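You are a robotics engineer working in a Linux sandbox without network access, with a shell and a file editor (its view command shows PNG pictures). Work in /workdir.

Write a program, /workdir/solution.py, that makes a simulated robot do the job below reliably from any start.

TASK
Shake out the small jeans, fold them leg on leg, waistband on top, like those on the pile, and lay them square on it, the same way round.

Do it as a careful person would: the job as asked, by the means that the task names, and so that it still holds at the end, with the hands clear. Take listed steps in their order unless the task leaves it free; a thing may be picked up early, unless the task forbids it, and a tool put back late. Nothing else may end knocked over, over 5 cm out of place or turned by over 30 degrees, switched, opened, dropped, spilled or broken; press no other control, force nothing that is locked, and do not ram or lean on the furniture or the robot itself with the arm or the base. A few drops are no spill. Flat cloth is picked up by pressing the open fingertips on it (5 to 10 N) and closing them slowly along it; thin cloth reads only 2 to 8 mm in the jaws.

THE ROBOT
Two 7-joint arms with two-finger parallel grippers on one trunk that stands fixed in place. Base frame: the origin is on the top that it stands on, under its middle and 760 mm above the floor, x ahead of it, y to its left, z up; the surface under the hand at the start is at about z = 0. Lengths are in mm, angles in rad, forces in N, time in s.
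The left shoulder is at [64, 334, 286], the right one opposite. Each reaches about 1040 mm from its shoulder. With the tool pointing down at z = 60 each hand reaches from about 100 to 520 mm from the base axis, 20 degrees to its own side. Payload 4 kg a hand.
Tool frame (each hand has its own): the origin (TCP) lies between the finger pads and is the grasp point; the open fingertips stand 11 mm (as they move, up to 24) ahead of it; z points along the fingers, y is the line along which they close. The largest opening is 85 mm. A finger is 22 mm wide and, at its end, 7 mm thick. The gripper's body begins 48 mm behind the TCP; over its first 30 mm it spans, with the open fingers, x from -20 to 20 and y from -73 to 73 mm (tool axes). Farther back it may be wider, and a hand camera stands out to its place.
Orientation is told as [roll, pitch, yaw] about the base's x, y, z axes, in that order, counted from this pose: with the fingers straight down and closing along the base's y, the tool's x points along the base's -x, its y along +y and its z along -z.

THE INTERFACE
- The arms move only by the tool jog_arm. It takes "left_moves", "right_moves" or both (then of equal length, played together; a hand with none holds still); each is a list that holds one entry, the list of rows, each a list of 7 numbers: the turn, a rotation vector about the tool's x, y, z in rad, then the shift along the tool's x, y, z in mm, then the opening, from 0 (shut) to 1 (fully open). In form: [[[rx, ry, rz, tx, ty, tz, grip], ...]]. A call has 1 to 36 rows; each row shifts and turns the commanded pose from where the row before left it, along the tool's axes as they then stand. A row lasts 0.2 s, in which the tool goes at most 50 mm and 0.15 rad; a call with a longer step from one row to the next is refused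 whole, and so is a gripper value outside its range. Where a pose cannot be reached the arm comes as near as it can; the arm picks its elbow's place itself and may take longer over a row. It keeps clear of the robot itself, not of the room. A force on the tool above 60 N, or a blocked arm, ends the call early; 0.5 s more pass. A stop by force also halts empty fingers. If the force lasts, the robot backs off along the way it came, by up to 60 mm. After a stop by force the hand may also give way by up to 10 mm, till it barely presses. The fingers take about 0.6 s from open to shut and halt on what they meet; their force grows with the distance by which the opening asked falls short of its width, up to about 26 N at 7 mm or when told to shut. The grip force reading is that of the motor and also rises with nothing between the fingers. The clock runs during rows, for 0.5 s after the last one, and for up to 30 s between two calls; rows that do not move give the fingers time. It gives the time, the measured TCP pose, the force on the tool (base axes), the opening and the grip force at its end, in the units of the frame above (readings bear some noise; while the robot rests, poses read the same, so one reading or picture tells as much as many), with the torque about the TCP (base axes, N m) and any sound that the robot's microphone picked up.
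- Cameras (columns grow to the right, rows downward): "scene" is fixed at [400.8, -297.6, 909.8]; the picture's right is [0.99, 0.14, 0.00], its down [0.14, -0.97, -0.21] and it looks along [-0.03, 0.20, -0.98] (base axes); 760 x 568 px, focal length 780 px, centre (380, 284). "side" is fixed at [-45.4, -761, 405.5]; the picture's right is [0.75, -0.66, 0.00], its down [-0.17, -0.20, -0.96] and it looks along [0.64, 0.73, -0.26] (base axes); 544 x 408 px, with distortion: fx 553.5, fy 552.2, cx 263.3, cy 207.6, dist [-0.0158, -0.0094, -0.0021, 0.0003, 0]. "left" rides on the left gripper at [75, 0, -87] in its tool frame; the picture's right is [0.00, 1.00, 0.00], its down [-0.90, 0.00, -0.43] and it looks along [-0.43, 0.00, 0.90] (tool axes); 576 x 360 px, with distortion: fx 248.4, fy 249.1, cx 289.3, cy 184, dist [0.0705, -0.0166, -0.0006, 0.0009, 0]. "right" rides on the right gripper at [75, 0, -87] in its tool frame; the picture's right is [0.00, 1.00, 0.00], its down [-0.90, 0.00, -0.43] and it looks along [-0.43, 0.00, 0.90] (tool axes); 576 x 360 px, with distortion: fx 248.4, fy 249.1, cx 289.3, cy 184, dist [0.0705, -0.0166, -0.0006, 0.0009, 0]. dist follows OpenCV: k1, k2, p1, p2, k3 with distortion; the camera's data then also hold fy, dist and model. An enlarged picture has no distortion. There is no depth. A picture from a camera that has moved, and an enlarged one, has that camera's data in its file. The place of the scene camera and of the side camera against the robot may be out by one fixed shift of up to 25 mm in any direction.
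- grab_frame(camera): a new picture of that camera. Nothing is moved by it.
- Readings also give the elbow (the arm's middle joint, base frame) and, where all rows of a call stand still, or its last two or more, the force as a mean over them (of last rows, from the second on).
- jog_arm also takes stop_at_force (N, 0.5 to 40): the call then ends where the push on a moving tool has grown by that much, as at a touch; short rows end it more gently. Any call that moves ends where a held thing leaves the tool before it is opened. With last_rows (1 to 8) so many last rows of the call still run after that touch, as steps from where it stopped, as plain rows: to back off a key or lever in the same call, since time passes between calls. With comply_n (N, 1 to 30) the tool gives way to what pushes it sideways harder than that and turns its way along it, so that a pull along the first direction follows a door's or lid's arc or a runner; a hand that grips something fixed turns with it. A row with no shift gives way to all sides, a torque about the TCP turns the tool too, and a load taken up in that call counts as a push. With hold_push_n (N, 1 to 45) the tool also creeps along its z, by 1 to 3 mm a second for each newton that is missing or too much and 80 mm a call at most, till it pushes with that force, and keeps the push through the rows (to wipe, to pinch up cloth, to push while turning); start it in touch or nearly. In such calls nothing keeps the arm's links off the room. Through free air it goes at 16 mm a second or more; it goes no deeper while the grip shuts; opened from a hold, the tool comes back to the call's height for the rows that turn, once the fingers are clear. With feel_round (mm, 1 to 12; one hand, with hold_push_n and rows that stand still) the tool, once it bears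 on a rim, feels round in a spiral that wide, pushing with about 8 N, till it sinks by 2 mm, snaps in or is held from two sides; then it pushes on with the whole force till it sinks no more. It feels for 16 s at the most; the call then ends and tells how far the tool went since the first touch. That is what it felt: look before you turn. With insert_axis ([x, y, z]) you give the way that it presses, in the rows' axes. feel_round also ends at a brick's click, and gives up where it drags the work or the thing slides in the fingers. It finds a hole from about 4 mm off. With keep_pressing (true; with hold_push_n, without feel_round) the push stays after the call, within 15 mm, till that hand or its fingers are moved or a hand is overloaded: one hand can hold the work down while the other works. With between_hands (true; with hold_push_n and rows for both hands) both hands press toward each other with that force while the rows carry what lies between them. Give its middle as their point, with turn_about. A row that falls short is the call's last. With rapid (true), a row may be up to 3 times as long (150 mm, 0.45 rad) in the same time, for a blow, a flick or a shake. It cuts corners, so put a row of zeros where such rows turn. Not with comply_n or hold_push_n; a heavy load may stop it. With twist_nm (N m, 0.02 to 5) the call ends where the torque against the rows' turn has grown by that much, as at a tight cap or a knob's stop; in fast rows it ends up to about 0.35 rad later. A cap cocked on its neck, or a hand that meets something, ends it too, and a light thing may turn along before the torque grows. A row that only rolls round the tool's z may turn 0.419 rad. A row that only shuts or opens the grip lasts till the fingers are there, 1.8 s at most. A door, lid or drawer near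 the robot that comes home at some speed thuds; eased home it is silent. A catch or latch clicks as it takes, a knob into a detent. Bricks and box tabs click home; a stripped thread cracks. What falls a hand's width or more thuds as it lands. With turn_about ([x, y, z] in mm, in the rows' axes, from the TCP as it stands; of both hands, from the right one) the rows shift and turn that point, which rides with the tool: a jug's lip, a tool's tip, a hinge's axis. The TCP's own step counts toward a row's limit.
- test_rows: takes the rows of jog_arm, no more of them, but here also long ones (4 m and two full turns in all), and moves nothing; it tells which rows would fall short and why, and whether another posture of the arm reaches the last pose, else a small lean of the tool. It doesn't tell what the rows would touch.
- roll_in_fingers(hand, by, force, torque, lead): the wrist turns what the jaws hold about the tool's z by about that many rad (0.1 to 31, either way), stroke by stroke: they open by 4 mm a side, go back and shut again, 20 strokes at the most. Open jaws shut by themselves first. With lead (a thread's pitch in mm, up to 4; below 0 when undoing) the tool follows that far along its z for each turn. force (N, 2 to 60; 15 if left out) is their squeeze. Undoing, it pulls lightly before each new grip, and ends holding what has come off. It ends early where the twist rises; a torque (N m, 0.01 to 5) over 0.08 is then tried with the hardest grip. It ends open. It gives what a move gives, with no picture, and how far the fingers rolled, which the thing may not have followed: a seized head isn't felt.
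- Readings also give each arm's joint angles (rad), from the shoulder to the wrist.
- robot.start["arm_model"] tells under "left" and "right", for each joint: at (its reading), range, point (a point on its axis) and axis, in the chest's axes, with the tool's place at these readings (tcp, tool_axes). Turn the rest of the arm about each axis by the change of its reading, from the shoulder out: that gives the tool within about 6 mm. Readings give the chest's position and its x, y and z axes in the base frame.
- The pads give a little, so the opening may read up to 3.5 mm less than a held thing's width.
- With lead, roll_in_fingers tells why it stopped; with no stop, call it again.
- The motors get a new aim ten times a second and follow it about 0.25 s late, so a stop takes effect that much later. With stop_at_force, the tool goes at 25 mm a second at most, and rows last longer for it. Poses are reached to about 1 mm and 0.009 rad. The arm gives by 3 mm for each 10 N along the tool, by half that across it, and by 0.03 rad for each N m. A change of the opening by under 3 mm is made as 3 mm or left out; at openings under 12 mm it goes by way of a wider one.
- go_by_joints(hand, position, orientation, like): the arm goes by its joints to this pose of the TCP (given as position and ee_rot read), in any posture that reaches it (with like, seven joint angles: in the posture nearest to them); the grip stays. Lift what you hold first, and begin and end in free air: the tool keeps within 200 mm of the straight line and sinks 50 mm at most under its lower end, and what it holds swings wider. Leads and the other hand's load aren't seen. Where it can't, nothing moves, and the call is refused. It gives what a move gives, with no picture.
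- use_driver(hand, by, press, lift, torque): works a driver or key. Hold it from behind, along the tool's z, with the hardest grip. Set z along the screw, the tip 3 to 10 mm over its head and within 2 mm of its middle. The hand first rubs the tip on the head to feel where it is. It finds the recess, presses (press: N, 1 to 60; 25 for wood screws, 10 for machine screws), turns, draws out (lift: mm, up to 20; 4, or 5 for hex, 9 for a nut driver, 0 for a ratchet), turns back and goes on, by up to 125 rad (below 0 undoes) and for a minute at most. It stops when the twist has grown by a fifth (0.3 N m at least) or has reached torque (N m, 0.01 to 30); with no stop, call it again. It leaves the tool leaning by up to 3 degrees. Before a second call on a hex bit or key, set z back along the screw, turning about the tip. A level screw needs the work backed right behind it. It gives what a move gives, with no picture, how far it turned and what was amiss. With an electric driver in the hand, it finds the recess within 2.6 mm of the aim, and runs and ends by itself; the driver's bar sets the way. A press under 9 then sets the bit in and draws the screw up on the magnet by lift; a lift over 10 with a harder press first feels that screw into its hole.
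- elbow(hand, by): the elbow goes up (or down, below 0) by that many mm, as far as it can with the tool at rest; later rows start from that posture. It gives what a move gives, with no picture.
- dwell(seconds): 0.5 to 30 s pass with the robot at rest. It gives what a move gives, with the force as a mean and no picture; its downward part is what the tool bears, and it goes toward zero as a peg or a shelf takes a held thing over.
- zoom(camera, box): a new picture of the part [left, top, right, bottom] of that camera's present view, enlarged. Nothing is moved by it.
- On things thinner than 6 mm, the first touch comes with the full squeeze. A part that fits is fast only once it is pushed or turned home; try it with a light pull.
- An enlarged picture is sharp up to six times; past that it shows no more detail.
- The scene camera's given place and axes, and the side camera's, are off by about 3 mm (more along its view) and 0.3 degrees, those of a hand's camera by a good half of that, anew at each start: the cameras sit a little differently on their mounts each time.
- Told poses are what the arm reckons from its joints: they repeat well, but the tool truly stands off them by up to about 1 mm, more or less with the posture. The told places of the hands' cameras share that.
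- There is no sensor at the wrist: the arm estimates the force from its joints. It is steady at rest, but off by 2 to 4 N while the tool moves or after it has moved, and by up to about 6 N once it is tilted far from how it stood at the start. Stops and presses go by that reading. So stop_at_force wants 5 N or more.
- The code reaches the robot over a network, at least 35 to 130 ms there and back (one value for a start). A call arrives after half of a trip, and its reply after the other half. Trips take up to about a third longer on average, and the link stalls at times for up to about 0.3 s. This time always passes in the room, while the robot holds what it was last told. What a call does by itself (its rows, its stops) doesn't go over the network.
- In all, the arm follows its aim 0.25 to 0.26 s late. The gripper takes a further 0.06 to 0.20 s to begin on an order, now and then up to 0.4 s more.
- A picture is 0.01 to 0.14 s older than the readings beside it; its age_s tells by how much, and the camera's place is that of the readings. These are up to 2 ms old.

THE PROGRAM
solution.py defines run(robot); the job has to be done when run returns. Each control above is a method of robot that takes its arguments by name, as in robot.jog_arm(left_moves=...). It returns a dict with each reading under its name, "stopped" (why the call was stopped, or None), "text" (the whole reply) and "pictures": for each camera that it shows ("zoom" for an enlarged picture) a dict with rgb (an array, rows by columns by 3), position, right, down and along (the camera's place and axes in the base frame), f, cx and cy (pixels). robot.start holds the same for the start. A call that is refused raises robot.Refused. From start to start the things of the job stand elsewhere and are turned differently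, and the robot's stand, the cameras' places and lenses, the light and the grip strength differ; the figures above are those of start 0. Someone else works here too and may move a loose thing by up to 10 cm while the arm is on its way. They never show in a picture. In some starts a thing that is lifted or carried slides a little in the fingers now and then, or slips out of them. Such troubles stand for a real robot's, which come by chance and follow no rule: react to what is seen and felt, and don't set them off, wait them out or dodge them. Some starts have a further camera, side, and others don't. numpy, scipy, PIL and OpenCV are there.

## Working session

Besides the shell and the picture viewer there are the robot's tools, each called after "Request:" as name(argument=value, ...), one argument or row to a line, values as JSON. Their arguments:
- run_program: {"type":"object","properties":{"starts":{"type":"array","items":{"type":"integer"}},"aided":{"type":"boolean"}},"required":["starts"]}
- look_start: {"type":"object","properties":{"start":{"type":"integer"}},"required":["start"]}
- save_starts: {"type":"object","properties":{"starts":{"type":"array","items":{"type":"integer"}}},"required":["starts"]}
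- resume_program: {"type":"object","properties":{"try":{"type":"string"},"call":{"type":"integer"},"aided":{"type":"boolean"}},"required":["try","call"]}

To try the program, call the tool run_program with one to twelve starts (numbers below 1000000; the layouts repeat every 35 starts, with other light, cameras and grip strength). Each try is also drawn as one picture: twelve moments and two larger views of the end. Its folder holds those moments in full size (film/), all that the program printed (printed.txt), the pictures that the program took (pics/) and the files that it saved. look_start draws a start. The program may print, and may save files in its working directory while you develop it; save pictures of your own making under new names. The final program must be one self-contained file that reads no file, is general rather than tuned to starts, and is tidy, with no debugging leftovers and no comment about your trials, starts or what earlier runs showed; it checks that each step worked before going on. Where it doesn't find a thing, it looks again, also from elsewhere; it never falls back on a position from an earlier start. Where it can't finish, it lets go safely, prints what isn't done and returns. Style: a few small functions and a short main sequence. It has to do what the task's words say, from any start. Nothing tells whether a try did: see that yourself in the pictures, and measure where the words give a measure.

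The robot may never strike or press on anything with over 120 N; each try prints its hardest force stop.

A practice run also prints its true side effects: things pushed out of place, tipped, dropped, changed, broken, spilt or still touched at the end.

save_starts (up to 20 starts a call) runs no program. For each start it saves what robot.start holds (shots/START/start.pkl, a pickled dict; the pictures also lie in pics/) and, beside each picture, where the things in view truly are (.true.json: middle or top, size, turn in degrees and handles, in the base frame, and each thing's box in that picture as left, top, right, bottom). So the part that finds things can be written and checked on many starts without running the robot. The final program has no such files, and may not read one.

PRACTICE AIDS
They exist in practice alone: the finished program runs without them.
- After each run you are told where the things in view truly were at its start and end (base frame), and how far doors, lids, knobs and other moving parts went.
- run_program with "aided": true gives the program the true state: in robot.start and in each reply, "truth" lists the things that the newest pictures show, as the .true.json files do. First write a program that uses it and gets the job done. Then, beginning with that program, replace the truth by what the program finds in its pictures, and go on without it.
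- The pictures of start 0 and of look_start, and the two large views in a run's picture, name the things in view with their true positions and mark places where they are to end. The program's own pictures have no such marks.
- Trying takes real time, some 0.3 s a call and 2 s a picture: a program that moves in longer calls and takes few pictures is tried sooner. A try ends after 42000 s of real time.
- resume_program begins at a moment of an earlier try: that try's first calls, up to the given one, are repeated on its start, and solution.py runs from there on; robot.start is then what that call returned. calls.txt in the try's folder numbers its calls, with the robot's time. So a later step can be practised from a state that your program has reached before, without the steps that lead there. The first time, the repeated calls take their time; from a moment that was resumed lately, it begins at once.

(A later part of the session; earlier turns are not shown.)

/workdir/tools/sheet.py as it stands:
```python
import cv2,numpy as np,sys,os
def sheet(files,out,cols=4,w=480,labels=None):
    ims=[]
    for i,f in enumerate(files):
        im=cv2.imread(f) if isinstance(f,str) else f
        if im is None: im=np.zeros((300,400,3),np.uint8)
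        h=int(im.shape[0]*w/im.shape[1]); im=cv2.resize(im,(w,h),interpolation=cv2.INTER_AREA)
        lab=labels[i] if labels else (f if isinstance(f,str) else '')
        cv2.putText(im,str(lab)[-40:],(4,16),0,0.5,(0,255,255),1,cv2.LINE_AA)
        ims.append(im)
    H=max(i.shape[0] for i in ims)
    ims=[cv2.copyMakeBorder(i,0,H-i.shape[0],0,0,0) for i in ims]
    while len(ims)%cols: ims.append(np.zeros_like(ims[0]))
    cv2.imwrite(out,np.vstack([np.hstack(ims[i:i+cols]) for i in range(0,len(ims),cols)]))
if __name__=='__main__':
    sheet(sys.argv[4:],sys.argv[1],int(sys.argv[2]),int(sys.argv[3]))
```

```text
truly, at the start (base frame, mm): small blue jeans middle [518.0, -37.0, 27.0], its own corners (two of the hem, then the upper outer ends) [[486.0, -190.0, 19.0], [565.0, -107.0, 24.0], [607.0, 13.0, 10.0], [514.0, -59.0, 6.0]], the middle of its top edge [525.0, 4.0, 2.0], 26% lying open; folded small jeans middle [325.0, 414.0, 40.0], turned 91.0 degrees; folded small jeans middle [331.0, 418.0, 13.0], turned 89.0 degrees
truly, at the end (base frame, mm): small blue jeans middle [258.0, 37.0, 26.0], its own corners (two of the hem, then the upper outer ends) [[299.0, -158.0, 6.0], [242.0, 135.0, 42.0], [274.0, 216.0, 9.0], [361.0, 115.0, 1.0]], the middle of its top edge [281.0, 136.0, 2.0], 28% lying open; folded small jeans middle [325.0, 414.0, 40.0], turned 91.0 degrees; folded small jeans middle [331.0, 418.0, 13.0], turned 89.0 degrees
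65,111,119] w6.0 F[-1.2,-1.2,-0.4] q[0.2,0.4,-0.7,2.2,0.4,0.7,0.3] r:[258,-141,121] w5.6 F[-1.2,-1.4,0.7] q[0.4,0.3,-0.5,2.3,0.2,0.6,0.5] 
#21 [61.1s/2324] drop l:[264,112,119] w51.2 F[-0.5,-2.1,-0.6] q[0.2,0.4,-0.7,2.2,0.4,0.7,0.3] r:[259,-141,120] w50.8 F[-0.4,-0.4,0.2] q[0.3,0.3,-0.5,2.3,0.2,0.6,0.5] 
#22 [62.7s/2328] look l:[365,154,380] w85.3 F[0.4,0.3,-1.0] q[-0.3,-0.3,-0.6,1.9,-0.3,1.1,0.3] r:[354,-249,380] w84.8 F[1.3,0.8,-0.7] q[-0.1,-0.3,-0.2,2.0,-0.1,1.1,0.2] 
    T {'centre': [258,37,26],'corners': [[136,190,2],[220,-187,14],[308,-164,29],[326,201,28]],'top_z': 118,'own_corners': [[299,-158,6],[242,135,42],[274,216,9],[361,115,1]],'lies_open': 0.28,'neck': [281,136,2]}
#26 [65.5s/2337] over l:[264,185,141] w55.2 F[3.3,34.0,11.8] q[-0.3,0.3,-1.0,2.3,0.3,0.7,-0.0] r:[337,66,148] w54.7 F[-2.5,-33.8,-12.7] q[0.4,0.7,-0.8,1.7,0.6,1.0,0.7]  !!right hand out of reach, approached as far as the arm can:row 7 (row 7: the arm would meet the other arm; short by 34.0 mm and 0.157 rad)
#27 [66.2s/2339] down l:[263,185,140] w55.2 F[1.4,0.1,-1.2] q[-0.3,0.3,-1.0,2.3,0.3,0.6,0.0] r:[337,69,148] w54.7 F[0.0,-0.3,0.1] q[0.4,0.7,-0.8,1.7,0.6,0.9,0.8] stopped in row 1 (left hand): the arm was blocked (hand on the other a !!left hand out of reach, approached as far as the arm can:row 1 (row 1: the arm would meet the other arm; short by 26.0 mm and 0.035 rad) !!right hand out of reach, approached as far as the arm can:row 1 (row 1: the arm would meet the other arm; short by 34.0 mm and 0.035 rad)
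#28 [69.0s/2349] pinch l:[263,186,126] w0.0 F[1.9,0.7,-0.7] q[-0.2,0.3,-0.9,2.4,0.4,0.6,-0.1] r:[337,68,130] w0.0 F[-1.5,-0.8,1.6] q[0.4,0.7,-0.8,1.7,0.6,0.9,0.7] 
#29 [70.1s/2353] lift3 l:[272,197,140] w0.0 F[0.7,1.4,-0.1] q[-0.5,0.2,-1.0,2.4,0.2,0.5,0.2] r:[339,85,156] w0.0 F[-0.1,-0.5,1.1] q[0.5,0.7,-0.8,1.6,0.5,1.0,0.9] stopped in row 2 (left hand): the force on the tool passed its limit a
#30 [81.9s/2387] shake l:[271,199,142] w0.0 F[0.5,-0.9,-1.6] q[-0.4,0.2,-1.0,2.4,0.2,0.6,0.1] r:[338,84,154] w0.0 F[-0.8,0.3,-0.1] q[0.5,0.7,-0.8,1.6,0.5,1.0,0.8] 
    T {'centre': [258,37,26],'corners': [[136,190,2],[220,-187,14],[308,-164,29],[326,201,28]],'top_z': 118,'own_corners': [[299,-158,6],[242,135,42],[274,216,9],[361,115,1]],'lies_open': 0.28,'neck': [281,136,2]}
    T {'centre': [258,37,26],'corners': [[136,190,2],[220,-187,14],[308,-164,29],[326,201,28]],'top_z': 118,'own_corners': [[299,-158,6],[242,135,42],[274,216,9],[361,115,1]],'lies_open': 0.28,'neck': [281,136,2]}

start 34: the program ran to its end; ended at 93 s after 35 calls; force stops 0; side effects: none; picture: runs/007_start34/film.png
truly, at the start (base frame, mm): small blue jeans middle [575.0, -35.0, 27.0], its own corners (two of the hem, then the upper outer ends) [[572.0, -191.0, 19.0], [634.0, -96.0, 24.0], [654.0, 31.0, 10.0], [576.0, -57.0, 6.0]], the middle of its top edge [575.0, 6.0, 2.0], 26% lying open; folded small jeans middle [375.0, 414.0, 40.0], turned 91.0 degrees; folded small jeans middle [381.0, 418.0, 13.0], turned 89.0 degrees
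truly, at the end (base frame, mm): small blue jeans middle [307.0, -18.0, 16.0], its own corners (two of the hem, then the upper outer ends) [[311.0, -152.0, 38.0], [303.0, 183.0, 33.0], [553.0, 25.0, 14.0], [499.0, -97.0, 3.0]], the middle of its top edge [502.0, 6.0, 4.0], 48% lying open; folded small jeans middle [375.0, 414.0, 40.0], turned 91.0 degrees; folded small jeans middle [381.0, 418.0, 13.0], turned 89.0 degrees
9],[559,-119,137]],'lies_open': 0.12,'neck': [548,-14,134]}
#20 [75.2s/2581] lay l:[259,112,121] w3.2 F[-0.5,-1.4,0.3] q[0.3,0.4,-0.6,2.2,0.4,0.6,0.3] r:[261,-141,120] w5.8 F[-2.1,0.5,-1.5] q[0.4,0.3,-0.4,2.3,0.2,0.6,0.6] 
#21 [76.5s/2609] drop l:[259,112,121] w51.1 F[-0.3,-1.2,0.5] q[0.3,0.4,-0.7,2.2,0.4,0.6,0.4] r:[261,-140,120] w51.1 F[-1.2,0.3,-1.3] q[0.5,0.3,-0.4,2.3,0.2,0.6,0.6] 
#22 [78.8s/2627] look l:[365,156,380] w85.3 F[-2.0,1.2,0.1] q[-0.1,-0.2,-0.4,1.9,-0.2,1.0,0.2] r:[356,-249,379] w85.3 F[-1.7,0.9,0.5] q[0.1,-0.3,-0.1,2.0,-0.0,1.1,0.1] 
    T {'centre': [307,-18,16],'corners': [[163,161,18],[242,-265,18],[555,18,18],[286,210,24]],'top_z': 68,'own_corners': [[311,-152,38],[303,183,33],[553,25,14],[499,-97,3]],'lies_open': 0.48,'neck': [502,6,4]}
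#26 [82.2s/2641] over l:[540,26,140] w55.1 F[-0.8,31.2,-0.4] q[0.1,0.9,-0.8,1.4,0.6,1.1,1.0] r:[503,-89,140] w55.1 F[0.0,-29.3,-0.6] q[0.0,0.7,-0.7,1.6,0.4,1.0,0.3] 
#27 [83.0s/2644] down l:[539,24,139] w55.1 F[0.1,0.7,0.2] q[0.1,0.9,-0.8,1.4,0.6,1.1,1.0] r:[503,-88,140] w55.1 F[-1.0,0.4,-0.8] q[-0.0,0.7,-0.7,1.6,0.4,0.9,0.3] stopped in row 1 (left hand): the arm was blocked (hand on the other a !!left hand out of reach, approached as far as the arm can:row 1 (row 1: the arm would meet the other arm; short by 26.0 mm and 0.017 rad) !!right hand out of reach, approached as far as the arm can:row 1 (row 1: the arm would meet the other arm; short by 26.0 mm and 0.017 rad)
#28 [86.1s/2655] pinch l:[539,24,122] w0.0 F[0.5,1.1,-0.1] q[0.1,0.9,-0.8,1.4,0.6,1.0,1.0] r:[502,-87,124] w0.0 F[-0.3,-1.1,0.5] q[0.0,0.7,-0.7,1.6,0.4,0.9,0.3] 
#29 [87.0s/2660] lift3 l:[540,27,146] w0.0 F[0.9,28.3,-1.0] q[0.1,0.9,-0.8,1.4,0.6,1.1,1.1] r:[501,-88,149] w0.0 F[-2.8,-28.7,0.2] q[0.0,0.7,-0.7,1.6,0.4,1.0,0.3]  !!left hand out of reach, approached as far as the arm can:row 1 (row 1: the arm would meet the other arm; short by 5.0 mm and 0.017 rad)
#30 [90.0s/2669] shake l:[540,26,146] w0.0 F[0.3,27.7,-1.8] q[0.1,0.8,-0.8,1.4,0.5,1.1,1.1] r:[502,-87,150] w0.0 F[-3.4,-27.7,0.1] q[0.0,0.7,-0.7,1.6,0.4,1.0,0.3] 
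    T {'centre': [307,-18,16],'corners': [[163,161,18],[242,-265,18],[555,18,18],[286,210,24]],'top_z': 68,'own_corners': [[311,-152,38],[303,183,33],[553,25,14],[499,-97,3]],'lies_open': 0.48,'neck': [502,6,4]}
    T {'centre': [307,-18,16],'corners': [[163,161,18],[242,-265,18],[555,18,18],[286,210,24]],'top_z': 68,'own_corners': [[311,-152,38],[303,183,33],[553,25,14],[499,-97,3]],'lies_open': 0.48,'neck': [502,6,4]}
```

```bash
cd /workdir; grep -h '' runs/007_start15/printed.txt | grep '^#' | sed 's/ q\[[^]]*\]//g; s/ F\[[^]]*\]//g' | cut -c1-150 | head -16; for s in 3 10 15 16 19 24 27 28 31 33 13 34; do echo $s $(head -1 runs/007_start$s/printed.txt | cut -c1-11) $(grep '^#' runs/007_start$s/printed.txt | head -13| awk '{printf "%s%s ",$3,$2}'); done; ls runs/007_start15/pics/*.png | xargs -n1 basename | tr '\n' ' '
```

```text
#1 [8.3s/42] home l:[286,366,380] w85.2 r:[427,-171,265] w85.2 
#2 [16.1s/80] home l:[286,366,380] w85.2 r:[359,-112,380] w85.2 
#5 [17.6s/93] over l:[286,366,380] w85.2 r:[446,-188,146] w60.4 
#6 [18.8s/139] down l:[286,366,380] w85.2 r:[447,-188,37] w60.4 
#7 [27.8s/808] pinch l:[286,366,380] w85.2 r:[448,-187,29] w6.4 
#8 [31.4s/989] lift l:[290,331,380] w85.2 r:[402,27,1004] w4.4 
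#9 [34.0s/1092] tail l:[318,93,380] w85.2 r:[402,-300,738] w4.4 
#12 [36.9s/1210] over l:[423,3,142] w60.4 r:[402,-300,739] w4.4 
#13 [38.0s/1255] down l:[423,2,31] w60.4 r:[402,-300,739] w4.4 
#14 [41.4s/1421] pinch l:[424,1,30] w9.2 r:[402,-300,739] w4.4 
#15 [44.7s/1590] lift2 l:[527,91,794] w8.4 r:[526,-210,800] w4.4 
#16 [51.9s/1950] shake l:[526,91,795] w8.4 r:[526,-211,800] w4.4 
#19 [57.2s/2193] lay l:[261,108,120] w8.4 r:[260,-141,120] w4.4 
#20 [59.2s/2246] drop l:[260,110,120] w51.1 r:[260,-140,120] w51.1 
#21 [60.9s/2252] look l:[350,155,381] w85.2 r:[339,-250,380] w85.2 
#25 [63.2s/2263] over l:[393,82,139] w55.2 r:[481,-82,136] w55.2 
3 variant 0 W home[8.5s/42] home[16.4s/83] over[18.5s/99] down[19.7s/152] pinch[28.0s/848] lift[31.7s/1021] tail[34.0s/1115] over[37.0s/1234] down[38.2s/1278] pinch[41.6s/1449] lift2[45.8s/1689] shake[48.4s/1836] lay[53.9s/2137]
10 variant 3 W home[8.0s/44] home[16.1s/85] over[18.2s/103] down[19.4s/152] pinch[28.5s/860] lift[32.3s/1035] shake[37.0s/1218] tail[39.6s/1329] over[42.8s/1480] down[44.2s/1538] pinch[47.6s/1721] lift2[51.0s/1914] shake[53.7s/2061]
15 variant 6 W home[8.3s/42] home[16.1s/80] over[17.6s/93] down[18.8s/139] pinch[27.8s/808] lift[31.4s/989] tail[34.0s/1092] over[36.9s/1210] down[38.0s/1255] pinch[41.4s/1421] lift2[44.7s/1590] shake[51.9s/1950] lay[57.2s/2193]
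16 variant 10 home[8.0s/37] home[16.1s/77] over[18.3s/93] down[19.5s/139] pinch[27.7s/764] lift[31.6s/946] tail[34.6s/1073] over[37.9s/1222] down[39.9s/1310] pinch[47.5s/1712] lift2[51.0s/1870] shake[57.4s/2115] lay[62.9s/2266]
19 variant 2 W home[8.2s/42] home[16.4s/86] over[18.0s/102] down[19.2s/151] pinch[24.1s/585] lift[27.8s/835] tail[30.4s/954] over[33.4s/1085] down[34.9s/1140] pinch[37.9s/1288] lift2[42.5s/1541] shake[45.2s/1687] lay[50.4s/1973]
24 variant 11 home[8.0s/39] home[15.8s/78] over[17.2s/90] down[18.6s/146] pinch[28.3s/802] lift[32.0s/959] shake[36.6s/1152] tail[39.6s/1282] over[42.7s/1424] down[44.6s/1514] pinch[52.5s/1932] lift2[55.4s/2065] shake[62.4s/2265]
27 variant 9 W home[7.8s/36] home[15.7s/73] over[17.3s/85] down[18.5s/131] pinch[31.1s/930] lift[34.9s/1083] shake[39.7s/1258] tail[42.7s/1365] over[45.0s/1464] down[46.2s/1514] pinch[50.0s/1700] lift2[54.3s/1894] shake[60.7s/2150]
28 variant 8 W home[7.7s/38] home[15.6s/73] over[17.1s/84] down[18.2s/129] pinch[27.4s/809] lift[31.1s/974] tail[33.5s/1062] over[36.5s/1187] down[38.4s/1266] pinch[41.6s/1437] lift2[45.3s/1610] shake[51.6s/1890] lay[56.4s/2115]
31 variant 4 W home[8.4s/43] home[16.3s/82] over[18.4s/101] down[20.3s/230] pinch[28.3s/850] lift[31.9s/1032] tail[34.9s/1162] over[37.4s/1261] down[39.3s/1341] pinch[42.3s/1491] lift2[46.5s/1723] shake[49.2s/1879] lay[54.0s/2160]
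33 variant 5 W home[8.1s/43] home[15.9s/82] over[18.0s/99] down[20.0s/228] pinch[29.3s/903] lift[33.2s/1080] shake[37.8s/1274] tail[40.1s/1373] over[43.1s/1488] down[45.0s/1561] pinch[48.2s/1718] lift2[51.8s/1896] shake[54.5s/2028]
13 variant 1 W home[8.2s/39] home[16.4s/80] over[17.9s/94] down[19.1s/157] pinch[28.4s/898] lift[32.2s/1074] shake[37.0s/1250] tail[40.0s/1364] over[42.6s/1467] down[43.9s/1518] pinch[47.5s/1711] lift2[51.0s/1907] shake[53.6s/2042]
34 variant 7 W home[8.1s/38] home[16.2s/73] over[18.7s/89] down[20.7s/200] pinch[33.4s/1045] lift[38.0s/1261] shake[42.6s/1454] tail[45.7s/1586] over[49.3s/1742] down[50.7s/1804] pinch[59.0s/2172] lift2[63.4s/2307] shake[69.9s/2467]
000_left.png 000_right.png 000_scene.png 000_side.png 005_left.png 006_right.png 014_left.png 015_scene.png 023_side.png 024_scene.png 029_left.png 030_right.png 031_scene.png 039_side.png 040_scene.png 042_side.png 043_scene.png 
```

```bash
cd /workdir; for s in 3 10 15 16 19 24 27 28 31 33 13 34; do echo $s $(head -1 runs/007_start$s/printed.txt | cut -c1-32) $(stat -c %y runs/007_start$s/printed.txt runs/007_start$s/film.png runs/007_start$s/calls.txt| cut -c12-19); done
python3 - <<'E'
import sys,glob; sys.path.insert(0,'tools')
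from sheet import sheet
F=[];L=[]
for s in [3,13,19,10,31,33,15,34,28,27,16,24]:
    fs=sorted(glob.glob(f'runs/007_start{s}/pics/*_scene.png')); ls=sorted(glob.glob(f'runs/007_start{s}/pics/*_left.png'))
    F+=[fs[2],fs[3]];L+=[f'{s} hang',f'{s} laid']
sheet(F,'viz/a.png',6,330,L)
E
```

```text
3 variant 0 Wed Dec 30 04:53:01 20 05:42:08 00:00:00 00:00:00
10 variant 3 Wed Dec 30 04:53:05 20 05:38:09 00:00:00 00:00:00
15 variant 6 Wed Dec 30 04:54:40 20 05:44:48 00:00:00 00:00:00
16 variant 10 Wed Dec 30 04:54:54 2 05:35:45 00:00:00 00:00:00
19 variant 2 Wed Dec 30 04:53:05 20 05:37:35 00:00:00 00:00:00
24 variant 11 Wed Dec 30 04:54:58 2 05:45:22 00:00:00 00:00:00
27 variant 9 Wed Dec 30 04:54:49 20 05:35:30 00:00:00 00:00:00
28 variant 8 Wed Dec 30 04:54:44 20 05:39:32 00:00:00 00:00:00
31 variant 4 Wed Dec 30 04:53:05 20 05:32:40 00:00:00 00:00:00
33 variant 5 Wed Dec 30 04:53:06 20 05:34:11 00:00:00 00:00:00
13 variant 1 Wed Dec 30 04:53:05 20 05:33:03 00:00:00 00:00:00
34 variant 7 Wed Dec 30 04:54:44 20 05:39:28 00:00:00 00:00:00
```

View /workdir/viz/a.png

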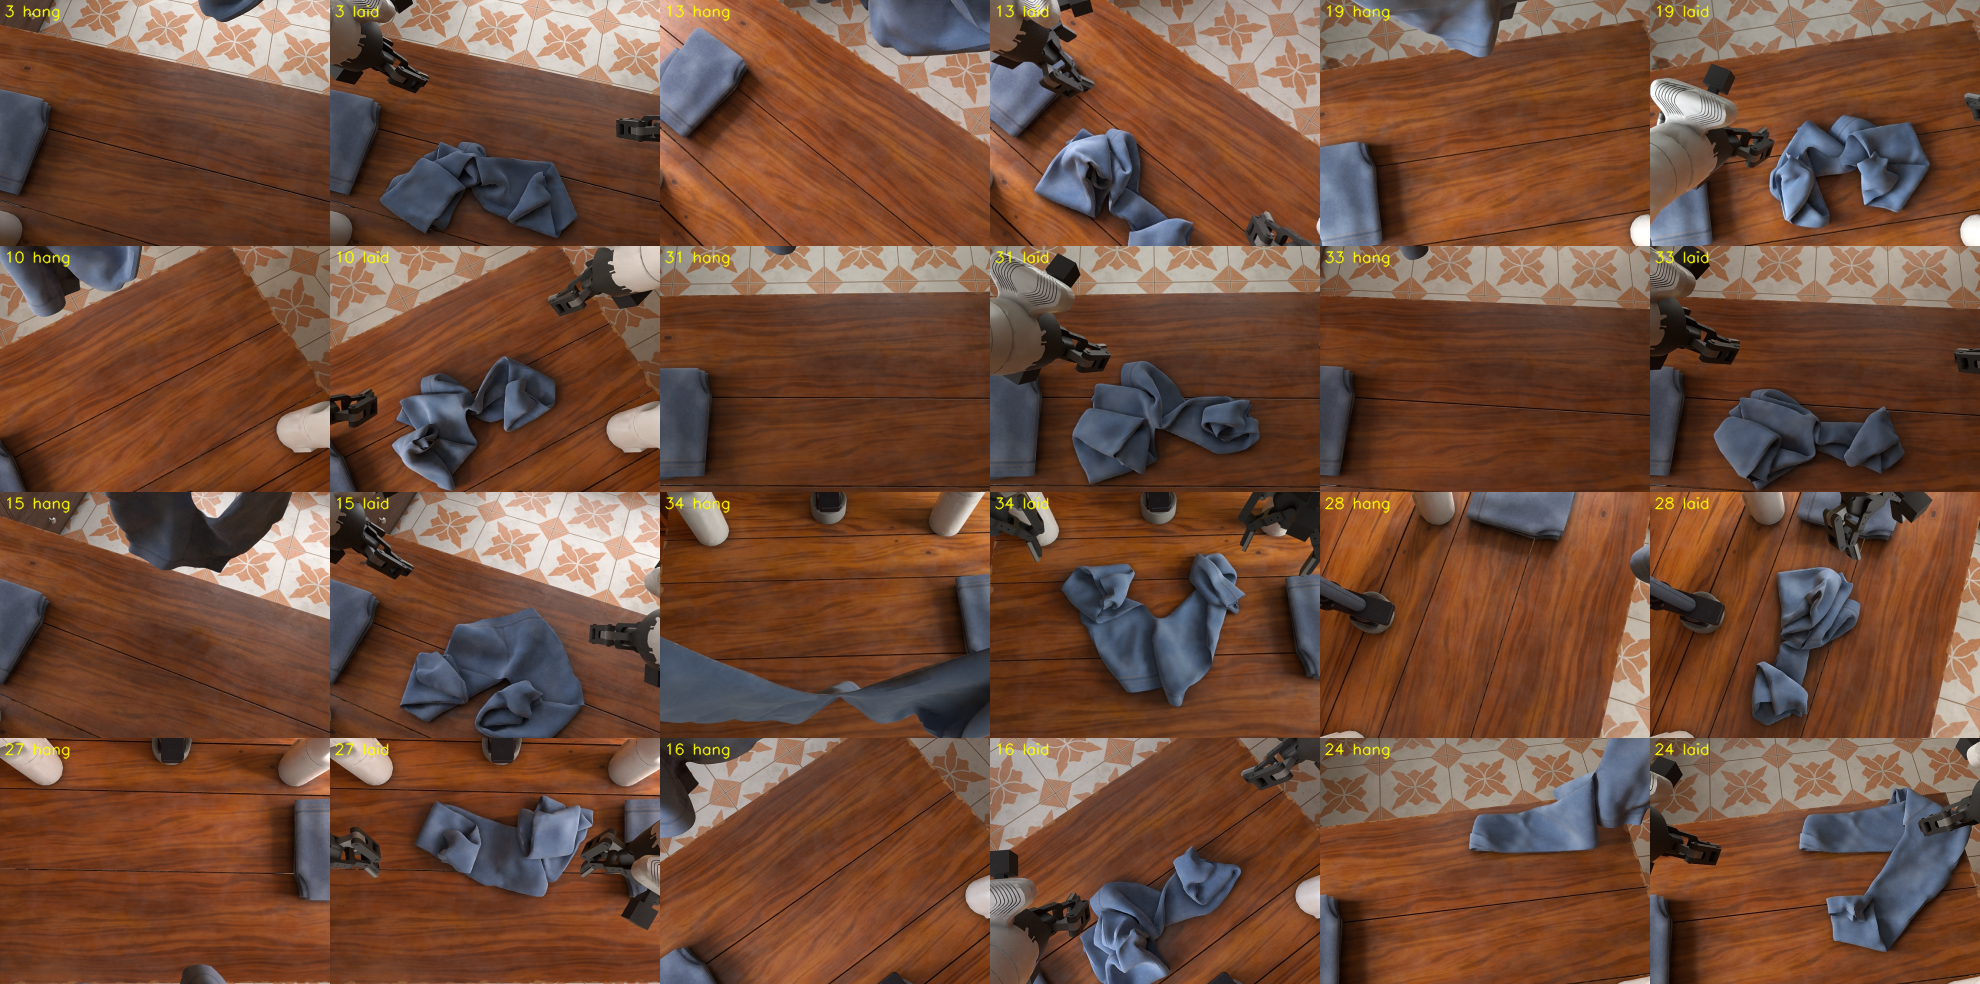

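```bash
cd /workdir; ls; ls runs | head -50; cat tools/mo.py; cat solution.py
```

```text
pics
runs
shots
solution.py
start0
tools
var
viz
003_start0
004_start3
005_start3
006_start10
006_start15
006_start16
006_start19
006_start22
006_start24
007_start10
007_start13
007_start15
007_start16
007_start19
007_start24
007_start27
007_start28
007_start3
007_start31
007_start33
007_start34
"""motion layer for experiments"""
import sys,time,os,numpy as np
sys.path.insert(0,'/workdir/tools')
from lib import *
HANDS=('left','right')
SH={'left':np.array([60.,330,286]),'right':np.array([60.,-330,286])}
SIDE={'left':1,'right':-1}
UP,FORE,TOOL=421.,314.,309.
def unit(a): return np.array([np.cos(a),np.sin(a)])
def ang(v): return np.arctan2(v[1],v[0])
def wrap(a): return (a+np.pi)%(2*np.pi)-np.pi
def at(xy,z): return np.array([xy[0],xy[1],z],float)
def frame(yaw,lean=(0,0)):
    """camera side toward heading yaw; fingers tipped toward the horizontal vector lean by its length"""
    return Rot.from_rotvec([lean[1],-lean[0],0]).as_matrix()@Rot.from_euler('z',yaw+np.pi).as_matrix()@R0
def unframe(R):
    z=R[:,2]; a=np.arccos(np.clip(-z[2],-1,1)); lean=z[:2]/max(np.linalg.norm(z[:2]),1e-9)*a
    x=Rot.from_rotvec([-lean[1],lean[0],0]).as_matrix()@R[:,0]
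    return ang(x),lean
def strain(h,p,zdir):
    """how far (mm-like) tool directions zdir (n,3) are outside the comfortable range"""
    w=p-TOOL*zdir-SH[h]; d=np.linalg.norm(w,axis=-1)
    beta=np.arccos(np.clip((d*d+FORE**2-UP**2)/(2*d*FORE),-1,1))
    bend=np.arccos(np.clip((w*zdir).sum(-1)/d,-1,1))-beta
    return np.maximum.reduce([d-705,285-d,(bend-1.85)*300,np.zeros_like(d)])
LEANS=np.radians(np.arange(-70,121,.5))
def easy(h,p,along=None):
    u=unit(ang(p[:2]-SH[h][:2])) if along is None else along
    z=np.c_[np.sin(LEANS)[:,None]*u,-np.cos(LEANS)]
    return u*LEANS[np.argmin(strain(h,p,z)+10*np.abs(LEANS))]
def radial(h,p): return ang(np.asarray(p)[:2]-SH[h][:2])
def flip(h,p,yaw):
    """yaw or its opposite, whichever has the camera outward; unwrapped near the radial"""
    r=radial(h,p); return r+wrap(2*(yaw-r))/2
def variant(name):
    for i in range(1000):
        try: os.mkdir(f'/workdir/var/{name}_{i}'); print('variant',i,time.ctime(),flush=True); return i
        except FileExistsError: pass
class B:
    def __init__(s,robot):
        s.robot=robot; s.r=robot.start; s.t0=time.time(); s.n=0; s.T={}
        s.g={h:(s.r[h+'_grip_width']/85.3 if s.r[h+'_grip_width']>25 else 0.) for h in HANDS}
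        s.keep(s.r)
    def keep(s,r):
        for t in r.get('truth') or []:
            k='jeans' if 'blue' in t['name'] else 'pile%d'%(t['centre'][2]>25)
            s.T[k]=t
    def pos(s,h): return np.array(s.r[h+'_position'])
    def rot(s,h): return Rot.from_euler('xyz',s.r[h+'_ee_rot']).as_matrix()@R0
    def state(s,h):
        p=s.pos(h); yaw,lean=unframe(s.rot(h)); r=radial(h,p); q=s.r[h+'_joint angles']
        guess=r-SIDE[h]*(q[6]+q[4]*np.cos(q[5]))
        return p,guess+wrap(yaw-guess),lean
    def yaw(s,h): return s.state(h)[1]
    def log(s,tag):
        r=s.r
        print(f"#{s.n} [{r['time_s']:.1f}s/{time.time()-s.t0:.0f}] {tag}",*[f"{h[0]}:{np.round(r[h+'_position']).astype(int).tolist()} w{r[h+'_grip_width']} F{r[h+'_wrist_force']} q{np.round(r[h+'_joint angles'],1).tolist()}".replace(', ',',') for h in HANDS],(r['stopped'] or '')[:70],*[f'!!{k}:{v}' for k,v in r.items() if 'reach' in k or 'sound' in k or 'hear' in k],flush=True)
    def truth(s):
        t=s.T.get('jeans')
        if t: print('    T',str({k:v for k,v in t.items() if k not in('name',)}).replace('.0','').replace(', ',','),flush=True)
        return t
    def play(s,paths,tag='',**kw):
        n=max(len(p) for p in paths.values())
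        for a in range(0,n,36):
            mv={}
            for h,path in paths.items():
                path=list(path)+[path[-1]]*(n-len(path))
                p,R=(s.pos(h),s.rot(h)) if a==0 else path[a-1][:2]; rows=[]
                for q,Q,g in path[a:a+36]:
                    rows.append([*Rot.from_matrix(R.T@Q).as_rotvec().tolist(),*(R.T@(q-p)).tolist(),float(min(g,1))]); p,R=q,Q
                    s.g[h]=g
                mv[h+'_moves']=[rows]
            s.r=s.robot.jog_arm(**mv,**kw); s.n+=1; s.log(tag)
            if s.r['stopped']: break
    def plan(s,goals,step,turn):
        """goals: hand -> list of (p,yaw[,lean[,grip]]); None keeps; lean None = easy"""
        m=max(len(g) for g in goals.values()); K=60
        paths={h:[] for h in goals}; cur={}
        for h in goals:
            p,yaw,lean=s.state(h); cur[h]=(p,yaw,lean,s.g[h])
        for i in range(m):
            fine={}
            for h in goals:
                w=(tuple(goals[h][min(i,len(goals[h])-1)])+(None,)*3)[:4]; c=cur[h]
                p=c[0] if w[0] is None else np.array(w[0],float); yaw=c[1] if w[1] is None else w[1]
                e0,e1=easy(h,c[0]),easy(h,p); lean=e1 if w[2] is None else np.array(w[2],float); g=c[3] if w[3] is None else w[3]
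                fine[h]=[]
                for t in np.linspace(0,1,K+1):
                    q=c[0]+(p-c[0])*t; l=c[2]+(lean-c[2])*t
                    e=easy(h,q)+(c[2]-e0)*(1-t)+(lean-e1)*t
                    z=np.array([frame(0,l)[:,2]])
                    k=min(1,strain(h,q,z)[0]/15); 
                    fine[h].append((q,frame(c[1]+(yaw-c[1])*t,l+(e-l)*k),g))
                cur[h]=(p,yaw,lean,g)
            cost=np.zeros(K)
            for h in goals:
                P=np.array([f[0] for f in fine[h]]); Q=Rot.from_matrix([f[1] for f in fine[h]])
                cost=np.maximum.reduce([cost,np.linalg.norm(np.diff(P,axis=0),axis=1)/step,(Q[:-1].inv()*Q[1:]).magnitude()/turn])
            c=np.r_[0,np.cumsum(cost+1e-6)]; n=int(np.ceil(c[-1]))
            for t in np.interp(np.arange(1,n+1)/n*c[-1],c,np.arange(K+1)):
                j=min(int(t),K-1); f=t-j
                for h in goals:
                    a,b=fine[h][j],fine[h][j+1]
                    paths[h].append((a[0]+(b[0]-a[0])*f,a[1]@Rot.from_rotvec(Rot.from_matrix(a[1].T@b[1]).as_rotvec()*f).as_matrix(),b[2]))
        return paths
    def go(s,tag='go',step=49,turn=None,kw={},**goals):
        goals={h:(g if isinstance(g,list) else [g]) for h,g in goals.items()}
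        if turn is None: turn=max(.147,step*.003)
        if step>50 or turn>.15: kw=dict(kw,rapid=True)
        s.play(s.plan(goals,step,turn),tag,**kw)
    def home(s,h,w):
        p,yaw,lean=w[:3]; r=radial(h,p)
        s.r=s.robot.go_by_joints(hand=h,position=list(map(float,p)),orientation=Rot.from_matrix(frame(yaw,lean)@R0).as_euler('xyz').tolist(),like=[float(-SIDE[h]*r),0,0,1.8,0,1,float(SIDE[h]*(r-yaw))]); s.n+=1; s.log('home')
    def still(s,hs,grips,tag='still',**kw):
        s.play({h:[(s.pos(h),s.rot(h),g) for g in grips] for h in hs},tag,**kw)
    def pic(s,*cams):
        out=[]
        for c in cams:
            r=s.robot.grab_frame(camera=c); s.n+=1; out.append(r['pictures'][c]); s.keep(r)
        s.truth()
        return out
    def pinch(s,spots,width=55,push=7,z=0,over=110,close=(.75,.5,.25,0,0)):
        """spots: hand -> (xy, yaw)"""
        g=width/85; G={}; D={}
        for h,(xy,yaw) in spots.items():
            lean=easy(h,at(xy,z+25),unit(yaw)); d=frame(yaw,lean)[:,2]
            tip=at(xy,z+9+11*np.sin(np.linalg.norm(lean)))
            G[h]=[(tip-22*d+[0,0,over],yaw,lean,g)]; D[h]=[(tip-22*d,yaw,lean,g)]
        s.go('over',step=100,**G); s.go('down',**D)
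        s.still(list(spots),[g,g]+[g*c for c in close],'pinch',hold_push_n=push)
import sys; sys.path.insert(0,'/workdir/tools')
from mo import *
D=np.radians
def look(h,xy,z=380):
    a=radial(h,xy); return (at(np.array(xy)-110*unit(a),z),a,unit(a)*D(25),1)
def shake(b,hands,d,n=2):
    P={h:[] for h in hands}
    for h in hands:
        p,R=b.pos(h),b.rot(h)
        for k in range(n): P[h]+=[(p+np.array(o,float),R,0) for o in d]
        P[h]+=[(p,R,0)]*2
    b.play(P,'shake',rapid=True)
def run(robot):
    b=B(robot); v=variant('e3')%12; t=b.truth(); px,py=b.T['pile1']['centre'][:2]
    edge=px+340
    b.home('left',look('left',(px+120,py-30))); b.home('right',look('right',t['centre'][:2]))
    b.pic('left','right')
    c=np.array(t['centre'][:2]); p=np.array(t['own_corners'][0][:2]); u=(c-p)/np.linalg.norm(c-p); p=p+15*u+[12,0]
    b.pinch({'right':(p,flip('right',p,ang(u)+np.pi/2))},width=60,z=6)
    S=np.array([400,20.])
    b.go('lift',step=75,right=[(at(p,200),None),(at(S,1010),radial('right',S))],left=[(None,None),look('left',(400,330))])
    if v%2: shake(b,['right'],[(0,0,-120),(0,0,0)])
    b.go('tail',step=60,right=((400,-300,740),0),left=look('left',S))
    b.pic('left','scene'); t=b.T['jeans']
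    p=np.array(t['own_corners'][1][:2])+[0,-20]
    b.pinch({'left':(p,flip('left',p,0))},width=60)
    sep=[150,220,300][v%3]; X=min(edge-90,540)
    b.go('lift2',step=70,left=[(at(p,200),None),((X,sep-60,800),-np.pi/2)],right=[(None,None),((X,-sep-60,800),np.pi/2)])
    shake(b,HANDS,[(-110,0,30),(0,0,0)] if v<6 else [(0,0,-120),(0,0,0)],3)
    b.pic('side','scene')
    b.go('lay',left=[((X,sep-60,730),None),((X-120,sep-60,630),None),((230,110,330),None),((260,110,120),None)],right=[((X,-sep-60,730),None),((X-120,-sep-60,630),None),((230,-110-60,330),None),((260,-140,120),None)])
    b.go('drop',left=[(None,None,None,.6)]*3,right=[(None,None,None,.6)]*3)
    b.go('look',step=140,left=look('left',(X-80,100)),right=look('right',(X-80,-220)))
    b.pic('left','right','scene'); t=b.T['jeans']
    A,C=sorted([np.array(q[:2]) for q in t['own_corners'][2:]],key=lambda q:-q[1])
    w=(A-C)/np.linalg.norm(A-C); n=np.array([w[1],-w[0]]); n*=np.sign(n@(np.array(t['centre'][:2])-(A+C)/2))
    ins=[12,22][v//3%2]
    pl,pr=A-20*w+ins*n,C+20*w+ins*n
    yl,yr=ang(-w),ang(w)
    b.pinch({'left':(pl,yl),'right':(pr,yr)},width=55)
    half=123
    b.go('lift3',step=70,left=[(at(pl,150),None),((450,half-60,770),-np.pi/2)],right=[(at(pr,150),None),((450,-half-60,770),np.pi/2)])
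    shake(b,HANDS,[(-110,0,30),(0,0,0)] if v%2 else [(0,0,-120),(0,0,0)],3)
    b.pic('side','scene')
    robot.dwell(seconds=1.5); b.n+=1
    b.pic('side','scene')
```

```bash
cd /workdir; cat tools/lib.py tools/kin.py tools/mock.py tools/runmock.py tools/sheet.py; ls runs/007_start15 runs/007_start15/pics; cat shots/0/pics/*scene.true.json
```

```text
import numpy as np, cv2, json, pickle
from scipy.spatial.transform import Rotation as Rot
R0=np.diag([-1.,1,-1])
def project(c,P):
    P=np.asarray(P,float); d=P-np.asarray(c['position'])
    x,y,z=d@np.asarray(c['right']),d@np.asarray(c['down']),d@np.asarray(c['along'])
    ok=z>1; z=np.where(ok,z,1); x,y=x/z,y/z
    if c.get('dist') is not None:
        k1,k2,p1,p2,k3=c['dist']; r=x*x+y*y; ok&=r<2.6
        s=1+k1*r+k2*r*r+k3*r**3
        x,y=x*s+2*p1*x*y+p2*(r+2*x*x),y*s+p1*(r+2*y*y)+2*p2*x*y
    u=np.stack([c['f']*x+c['cx'],c.get('fy',c['f'])*y+c['cy']],-1)
    u[~ok]=-1e4
    return u
def ray(c,uv):
    uv=np.asarray(uv,float).reshape(-1,1,2)
    K=np.array([[c['f'],0,c['cx']],[0,c.get('fy',c['f']),c['cy']],[0,0,1]])
    n=cv2.undistortPoints(uv,K,np.asarray(c.get('dist',np.zeros(5)),float))[:,0]
    return n[:,:1]*np.asarray(c['right'])+n[:,1:]*np.asarray(c['down'])+np.asarray(c['along'])
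def onplane(c,uv,z=0):
    d=ray(c,uv); p=np.asarray(c['position']); return p+d*((z-p[2])/d[:,2:])
def ortho(c,x0=-100,x1=900,y0=-900,y1=900,res=2,z=0):
    # picture: up = +x, left = +y
    xs=np.arange(x1,x0,-res); ys=np.arange(y1,y0,-res)
    X,Y=np.meshgrid(xs,ys,indexing='ij'); u=project(c,np.stack([X,Y,np.full(X.shape,z)],-1)).astype(np.float32)
    return cv2.remap(c['rgb'],u[...,0],u[...,1],cv2.INTER_LINEAR)
def load(path):
    c=json.load(open(path[:-4]+'.json')); c['rgb']=cv2.imread(path)[...,::-1].copy(); return c
def start(s): return pickle.load(open(f'/workdir/shots/{s}/start.pkl','rb'))
import numpy as np
from scipy.spatial.transform import Rotation as Rot
R0=np.diag([-1.,1,-1])
def rv(v):
    t=np.linalg.norm(v)
    if t<1e-12: return np.eye(3)
    k=v/t; K=np.array([[0,-k[2],k[1]],[k[2],0,-k[0]],[-k[1],k[0],0]])
    return np.eye(3)+np.sin(t)*K+(1-np.cos(t))*K@K
class Arm:
    def __init__(s,start,h):
        m=start['arm_model'][h]; c=np.array(start['chest position'])
        s.at=np.array(m['at']); s.rng=np.array(m['range']); s.P=np.array(m['point'])+c; s.A=np.array(m['axis']); s.A/=np.linalg.norm(s.A,axis=1)[:,None]
        s.tcp=np.array(m['tcp'])+c; s.R=np.array(m['tool_axes']).T
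    def fk(s,q):
        R=np.eye(3); t=np.zeros(3); P=[];A=[]
        for i in range(7):
            p=R@s.P[i]+t; a=R@s.A[i]; P.append(p);A.append(a)
            Q=rv(a*(q[i]-s.at[i])); R=Q@R; t=Q@(t-p)+p
        return R@s.tcp+t,R@s.R,np.array(P),np.array(A)
    def ik(s,p,R,q,it=60):
        q=np.array(q,float)
        for _ in range(it):
            t,Q,P,A=s.fk(q)
            e=np.r_[(p-t)/300,Rot.from_matrix(R@Q.T).as_rotvec()]
            if np.abs(e).max()<2e-3: break
            J=np.vstack([np.cross(A,t-P).T/300,A.T])
            dq=J.T@np.linalg.solve(J@J.T+1e-3*np.eye(6),e)
            dq*=min(1,0.3/np.abs(dq).max())
            q=np.clip(q+dq,s.rng[:,0]+.03,s.rng[:,1]-.03)
        return q,np.abs(e).max()
import sys,copy,runpy,numpy as np,json
sys.path.insert(0,'/workdir/tools')
from lib import *; from kin import Arm
class Mock:
    class Refused(Exception): pass
    def __init__(s,n,truths=()):
        s.start=start(n); s.r=dict(s.start); s.arm={h:Arm(s.start,h) for h in('left','right')}
        s.q={h:np.array(s.start[h+'_joint angles']) for h in s.arm}; s.t=0; s.truths=list(truths); s.trace=[]
        th={}
        for c in s.start['pictures']:
            for t in json.load(open(f'/workdir/shots/{n}/pics/000_{c}.true.json'))['things']: th[tuple(t['centre'])]=t
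        s.start['truth']=list(th.values())
    def jog_arm(s,left_moves=None,right_moves=None,rapid=False,**kw):
        r=dict(s.r); r={k:v for k,v in r.items() if 'reach' not in k}; k=3 if rapid else 1
        for h,m in(('left',left_moves),('right',right_moves)):
            if not m: continue
            assert len(m[0])<=36
            p=np.array(r[h+'_position']); R=Rot.from_euler('xyz',r[h+'_ee_rot']).as_matrix()@R0; n=len(m[0])
            for i,row in enumerate(m[0]):
                assert np.linalg.norm(row[3:6])<=50*k+1e-6 and np.linalg.norm(row[:3])<=.15*k+1e-6 and 0<=row[6]<=1,row
                p=p+R@row[3:6]; R=R@Rot.from_rotvec(row[:3]).as_matrix()
                q=s.q[h].copy(); q[2]*=.93; q[4]*=.97
                s.q[h],e=s.arm[h].ik(p,R,q)
                if e>.01: r.setdefault(h+' reach',[]).append((i,round(float(e*300)),np.round(s.q[h],1).tolist()))
            r[h+'_position']=p.round(1).tolist(); r[h+'_ee_rot']=Rot.from_matrix(R@R0).as_euler('xyz').tolist()
            r[h+'_joint angles']=s.q[h].tolist(); r[h+'_grip_width']=round(max(4,row[6]*85),1)
            if h+' reach' in r: r[h+' reach']=r[h+' reach'][:1]+r[h+' reach'][-1:]
        s.t+=.2*n+.55; r['time_s']=s.t; s.r=r; return r
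    def go_by_joints(s,hand,position,orientation,like):
        r=dict(s.r); s.q[hand],e=s.arm[hand].ik(np.array(position),Rot.from_euler('xyz',orientation).as_matrix()@R0,like); assert e<.01
        r[hand+'_position']=position; r[hand+'_ee_rot']=orientation; r[hand+'_joint angles']=s.q[hand].tolist(); s.t+=3; r['time_s']=s.t; s.r=r; return r
    def grab_frame(s,camera):
        return {'pictures':{camera:s.start['pictures'][camera]},'truth':[s.truths.pop(0)] if s.truths and camera!='scene' and camera!='side' else []}
    def dwell(s,seconds): s.t+=seconds; return s.r
import sys; sys.path.insert(0,'/workdir/tools')
from mock import *
import mo; mo.variant=lambda n:int(sys.argv[2])
T=lambda c,o:{'name':'small blue jeans','centre':c,'own_corners':o}
m=Mock(int(sys.argv[1]))
t0=[t for t in m.start['truth'] if 'blue' in t['name']][0]
m.truths=[t0,t0,T([400,-200,300],[[0,0,0],[420,40,3]])]+[T([380,-60,5],[[0,0,0],[0,0,0],[500,85,3],[500,-205,3]])]*2
runpy.run_path('solution.py')['run'](m)
import cv2,numpy as np,sys,os
def sheet(files,out,cols=4,w=480,labels=None):
    ims=[]
    for i,f in enumerate(files):
        im=cv2.imread(f) if isinstance(f,str) else f
        if im is None: im=np.zeros((300,400,3),np.uint8)
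        h=int(im.shape[0]*w/im.shape[1]); im=cv2.resize(im,(w,h),interpolation=cv2.INTER_AREA)
        lab=labels[i] if labels else (f if isinstance(f,str) else '')
        cv2.putText(im,str(lab)[-40:],(4,16),0,0.5,(0,255,255),1,cv2.LINE_AA)
        ims.append(im)
    H=max(i.shape[0] for i in ims)
    ims=[cv2.copyMakeBorder(i,0,H-i.shape[0],0,0,0) for i in ims]
    while len(ims)%cols: ims.append(np.zeros_like(ims[0]))
    cv2.imwrite(out,np.vstack([np.hstack(ims[i:i+cols]) for i in range(0,len(ims),cols)]))
if __name__=='__main__':
    sheet(sys.argv[4:],sys.argv[1],int(sys.argv[2]),int(sys.argv[3]))
runs/007_start15:
calls.txt
film
film.png
pics
printed.txt
solution.py

runs/007_start15/pics:
000_left.json
000_left.png
000_right.json
000_right.png
000_scene.json
000_scene.png
000_side.json
000_side.png
005_left.json
005_left.png
006_right.json
006_right.png
014_left.json
014_left.png
015_scene.json
015_scene.png
023_side.json
023_side.png
024_scene.json
024_scene.png
029_left.json
029_left.png
030_right.json
030_right.png
031_scene.json
031_scene.png
039_side.json
039_side.png
040_scene.json
040_scene.png
042_side.json
042_side.png
043_scene.json
043_scene.png
{"time_s": 0.0, "things": [{"name": "small blue jeans", "centre": [517.0, -310.0, 27.0], "corners": [[404.0, -388.0, 8.0], [563.0, -490.0, 8.0], [582.0, -196.0, 46.0], [490.0, -131.0, 9.0]], "top_z": 106.0, "own_corners": [[517.0, -466.0, 19.0], [577.0, -370.0, 24.0], [595.0, -243.0, 10.0], [518.0, -332.0, 6.0]], "lies_open": 0.26, "neck": [516.0, -269.0, 2.0], "box": [364, 299, 566, 568]}, {"name": "folded small jeans", "centre": [325.0, 164.0, 40.0], "size": [199.0, 264.0, 27.0], "yaw": 91.0, "tilt": 0, "foot_top_z": [27.0, 54.0], "box": [251, 0, 476, 123]}, {"name": "folded small jeans", "centre": [332.0, 168.0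, 13.0], "size": [199.0, 264.0, 27.0], "yaw": 89.0, "tilt": 0, "foot_top_z": [-1.0, 28.0], "box": [274, 0, 482, 129]}]}
```

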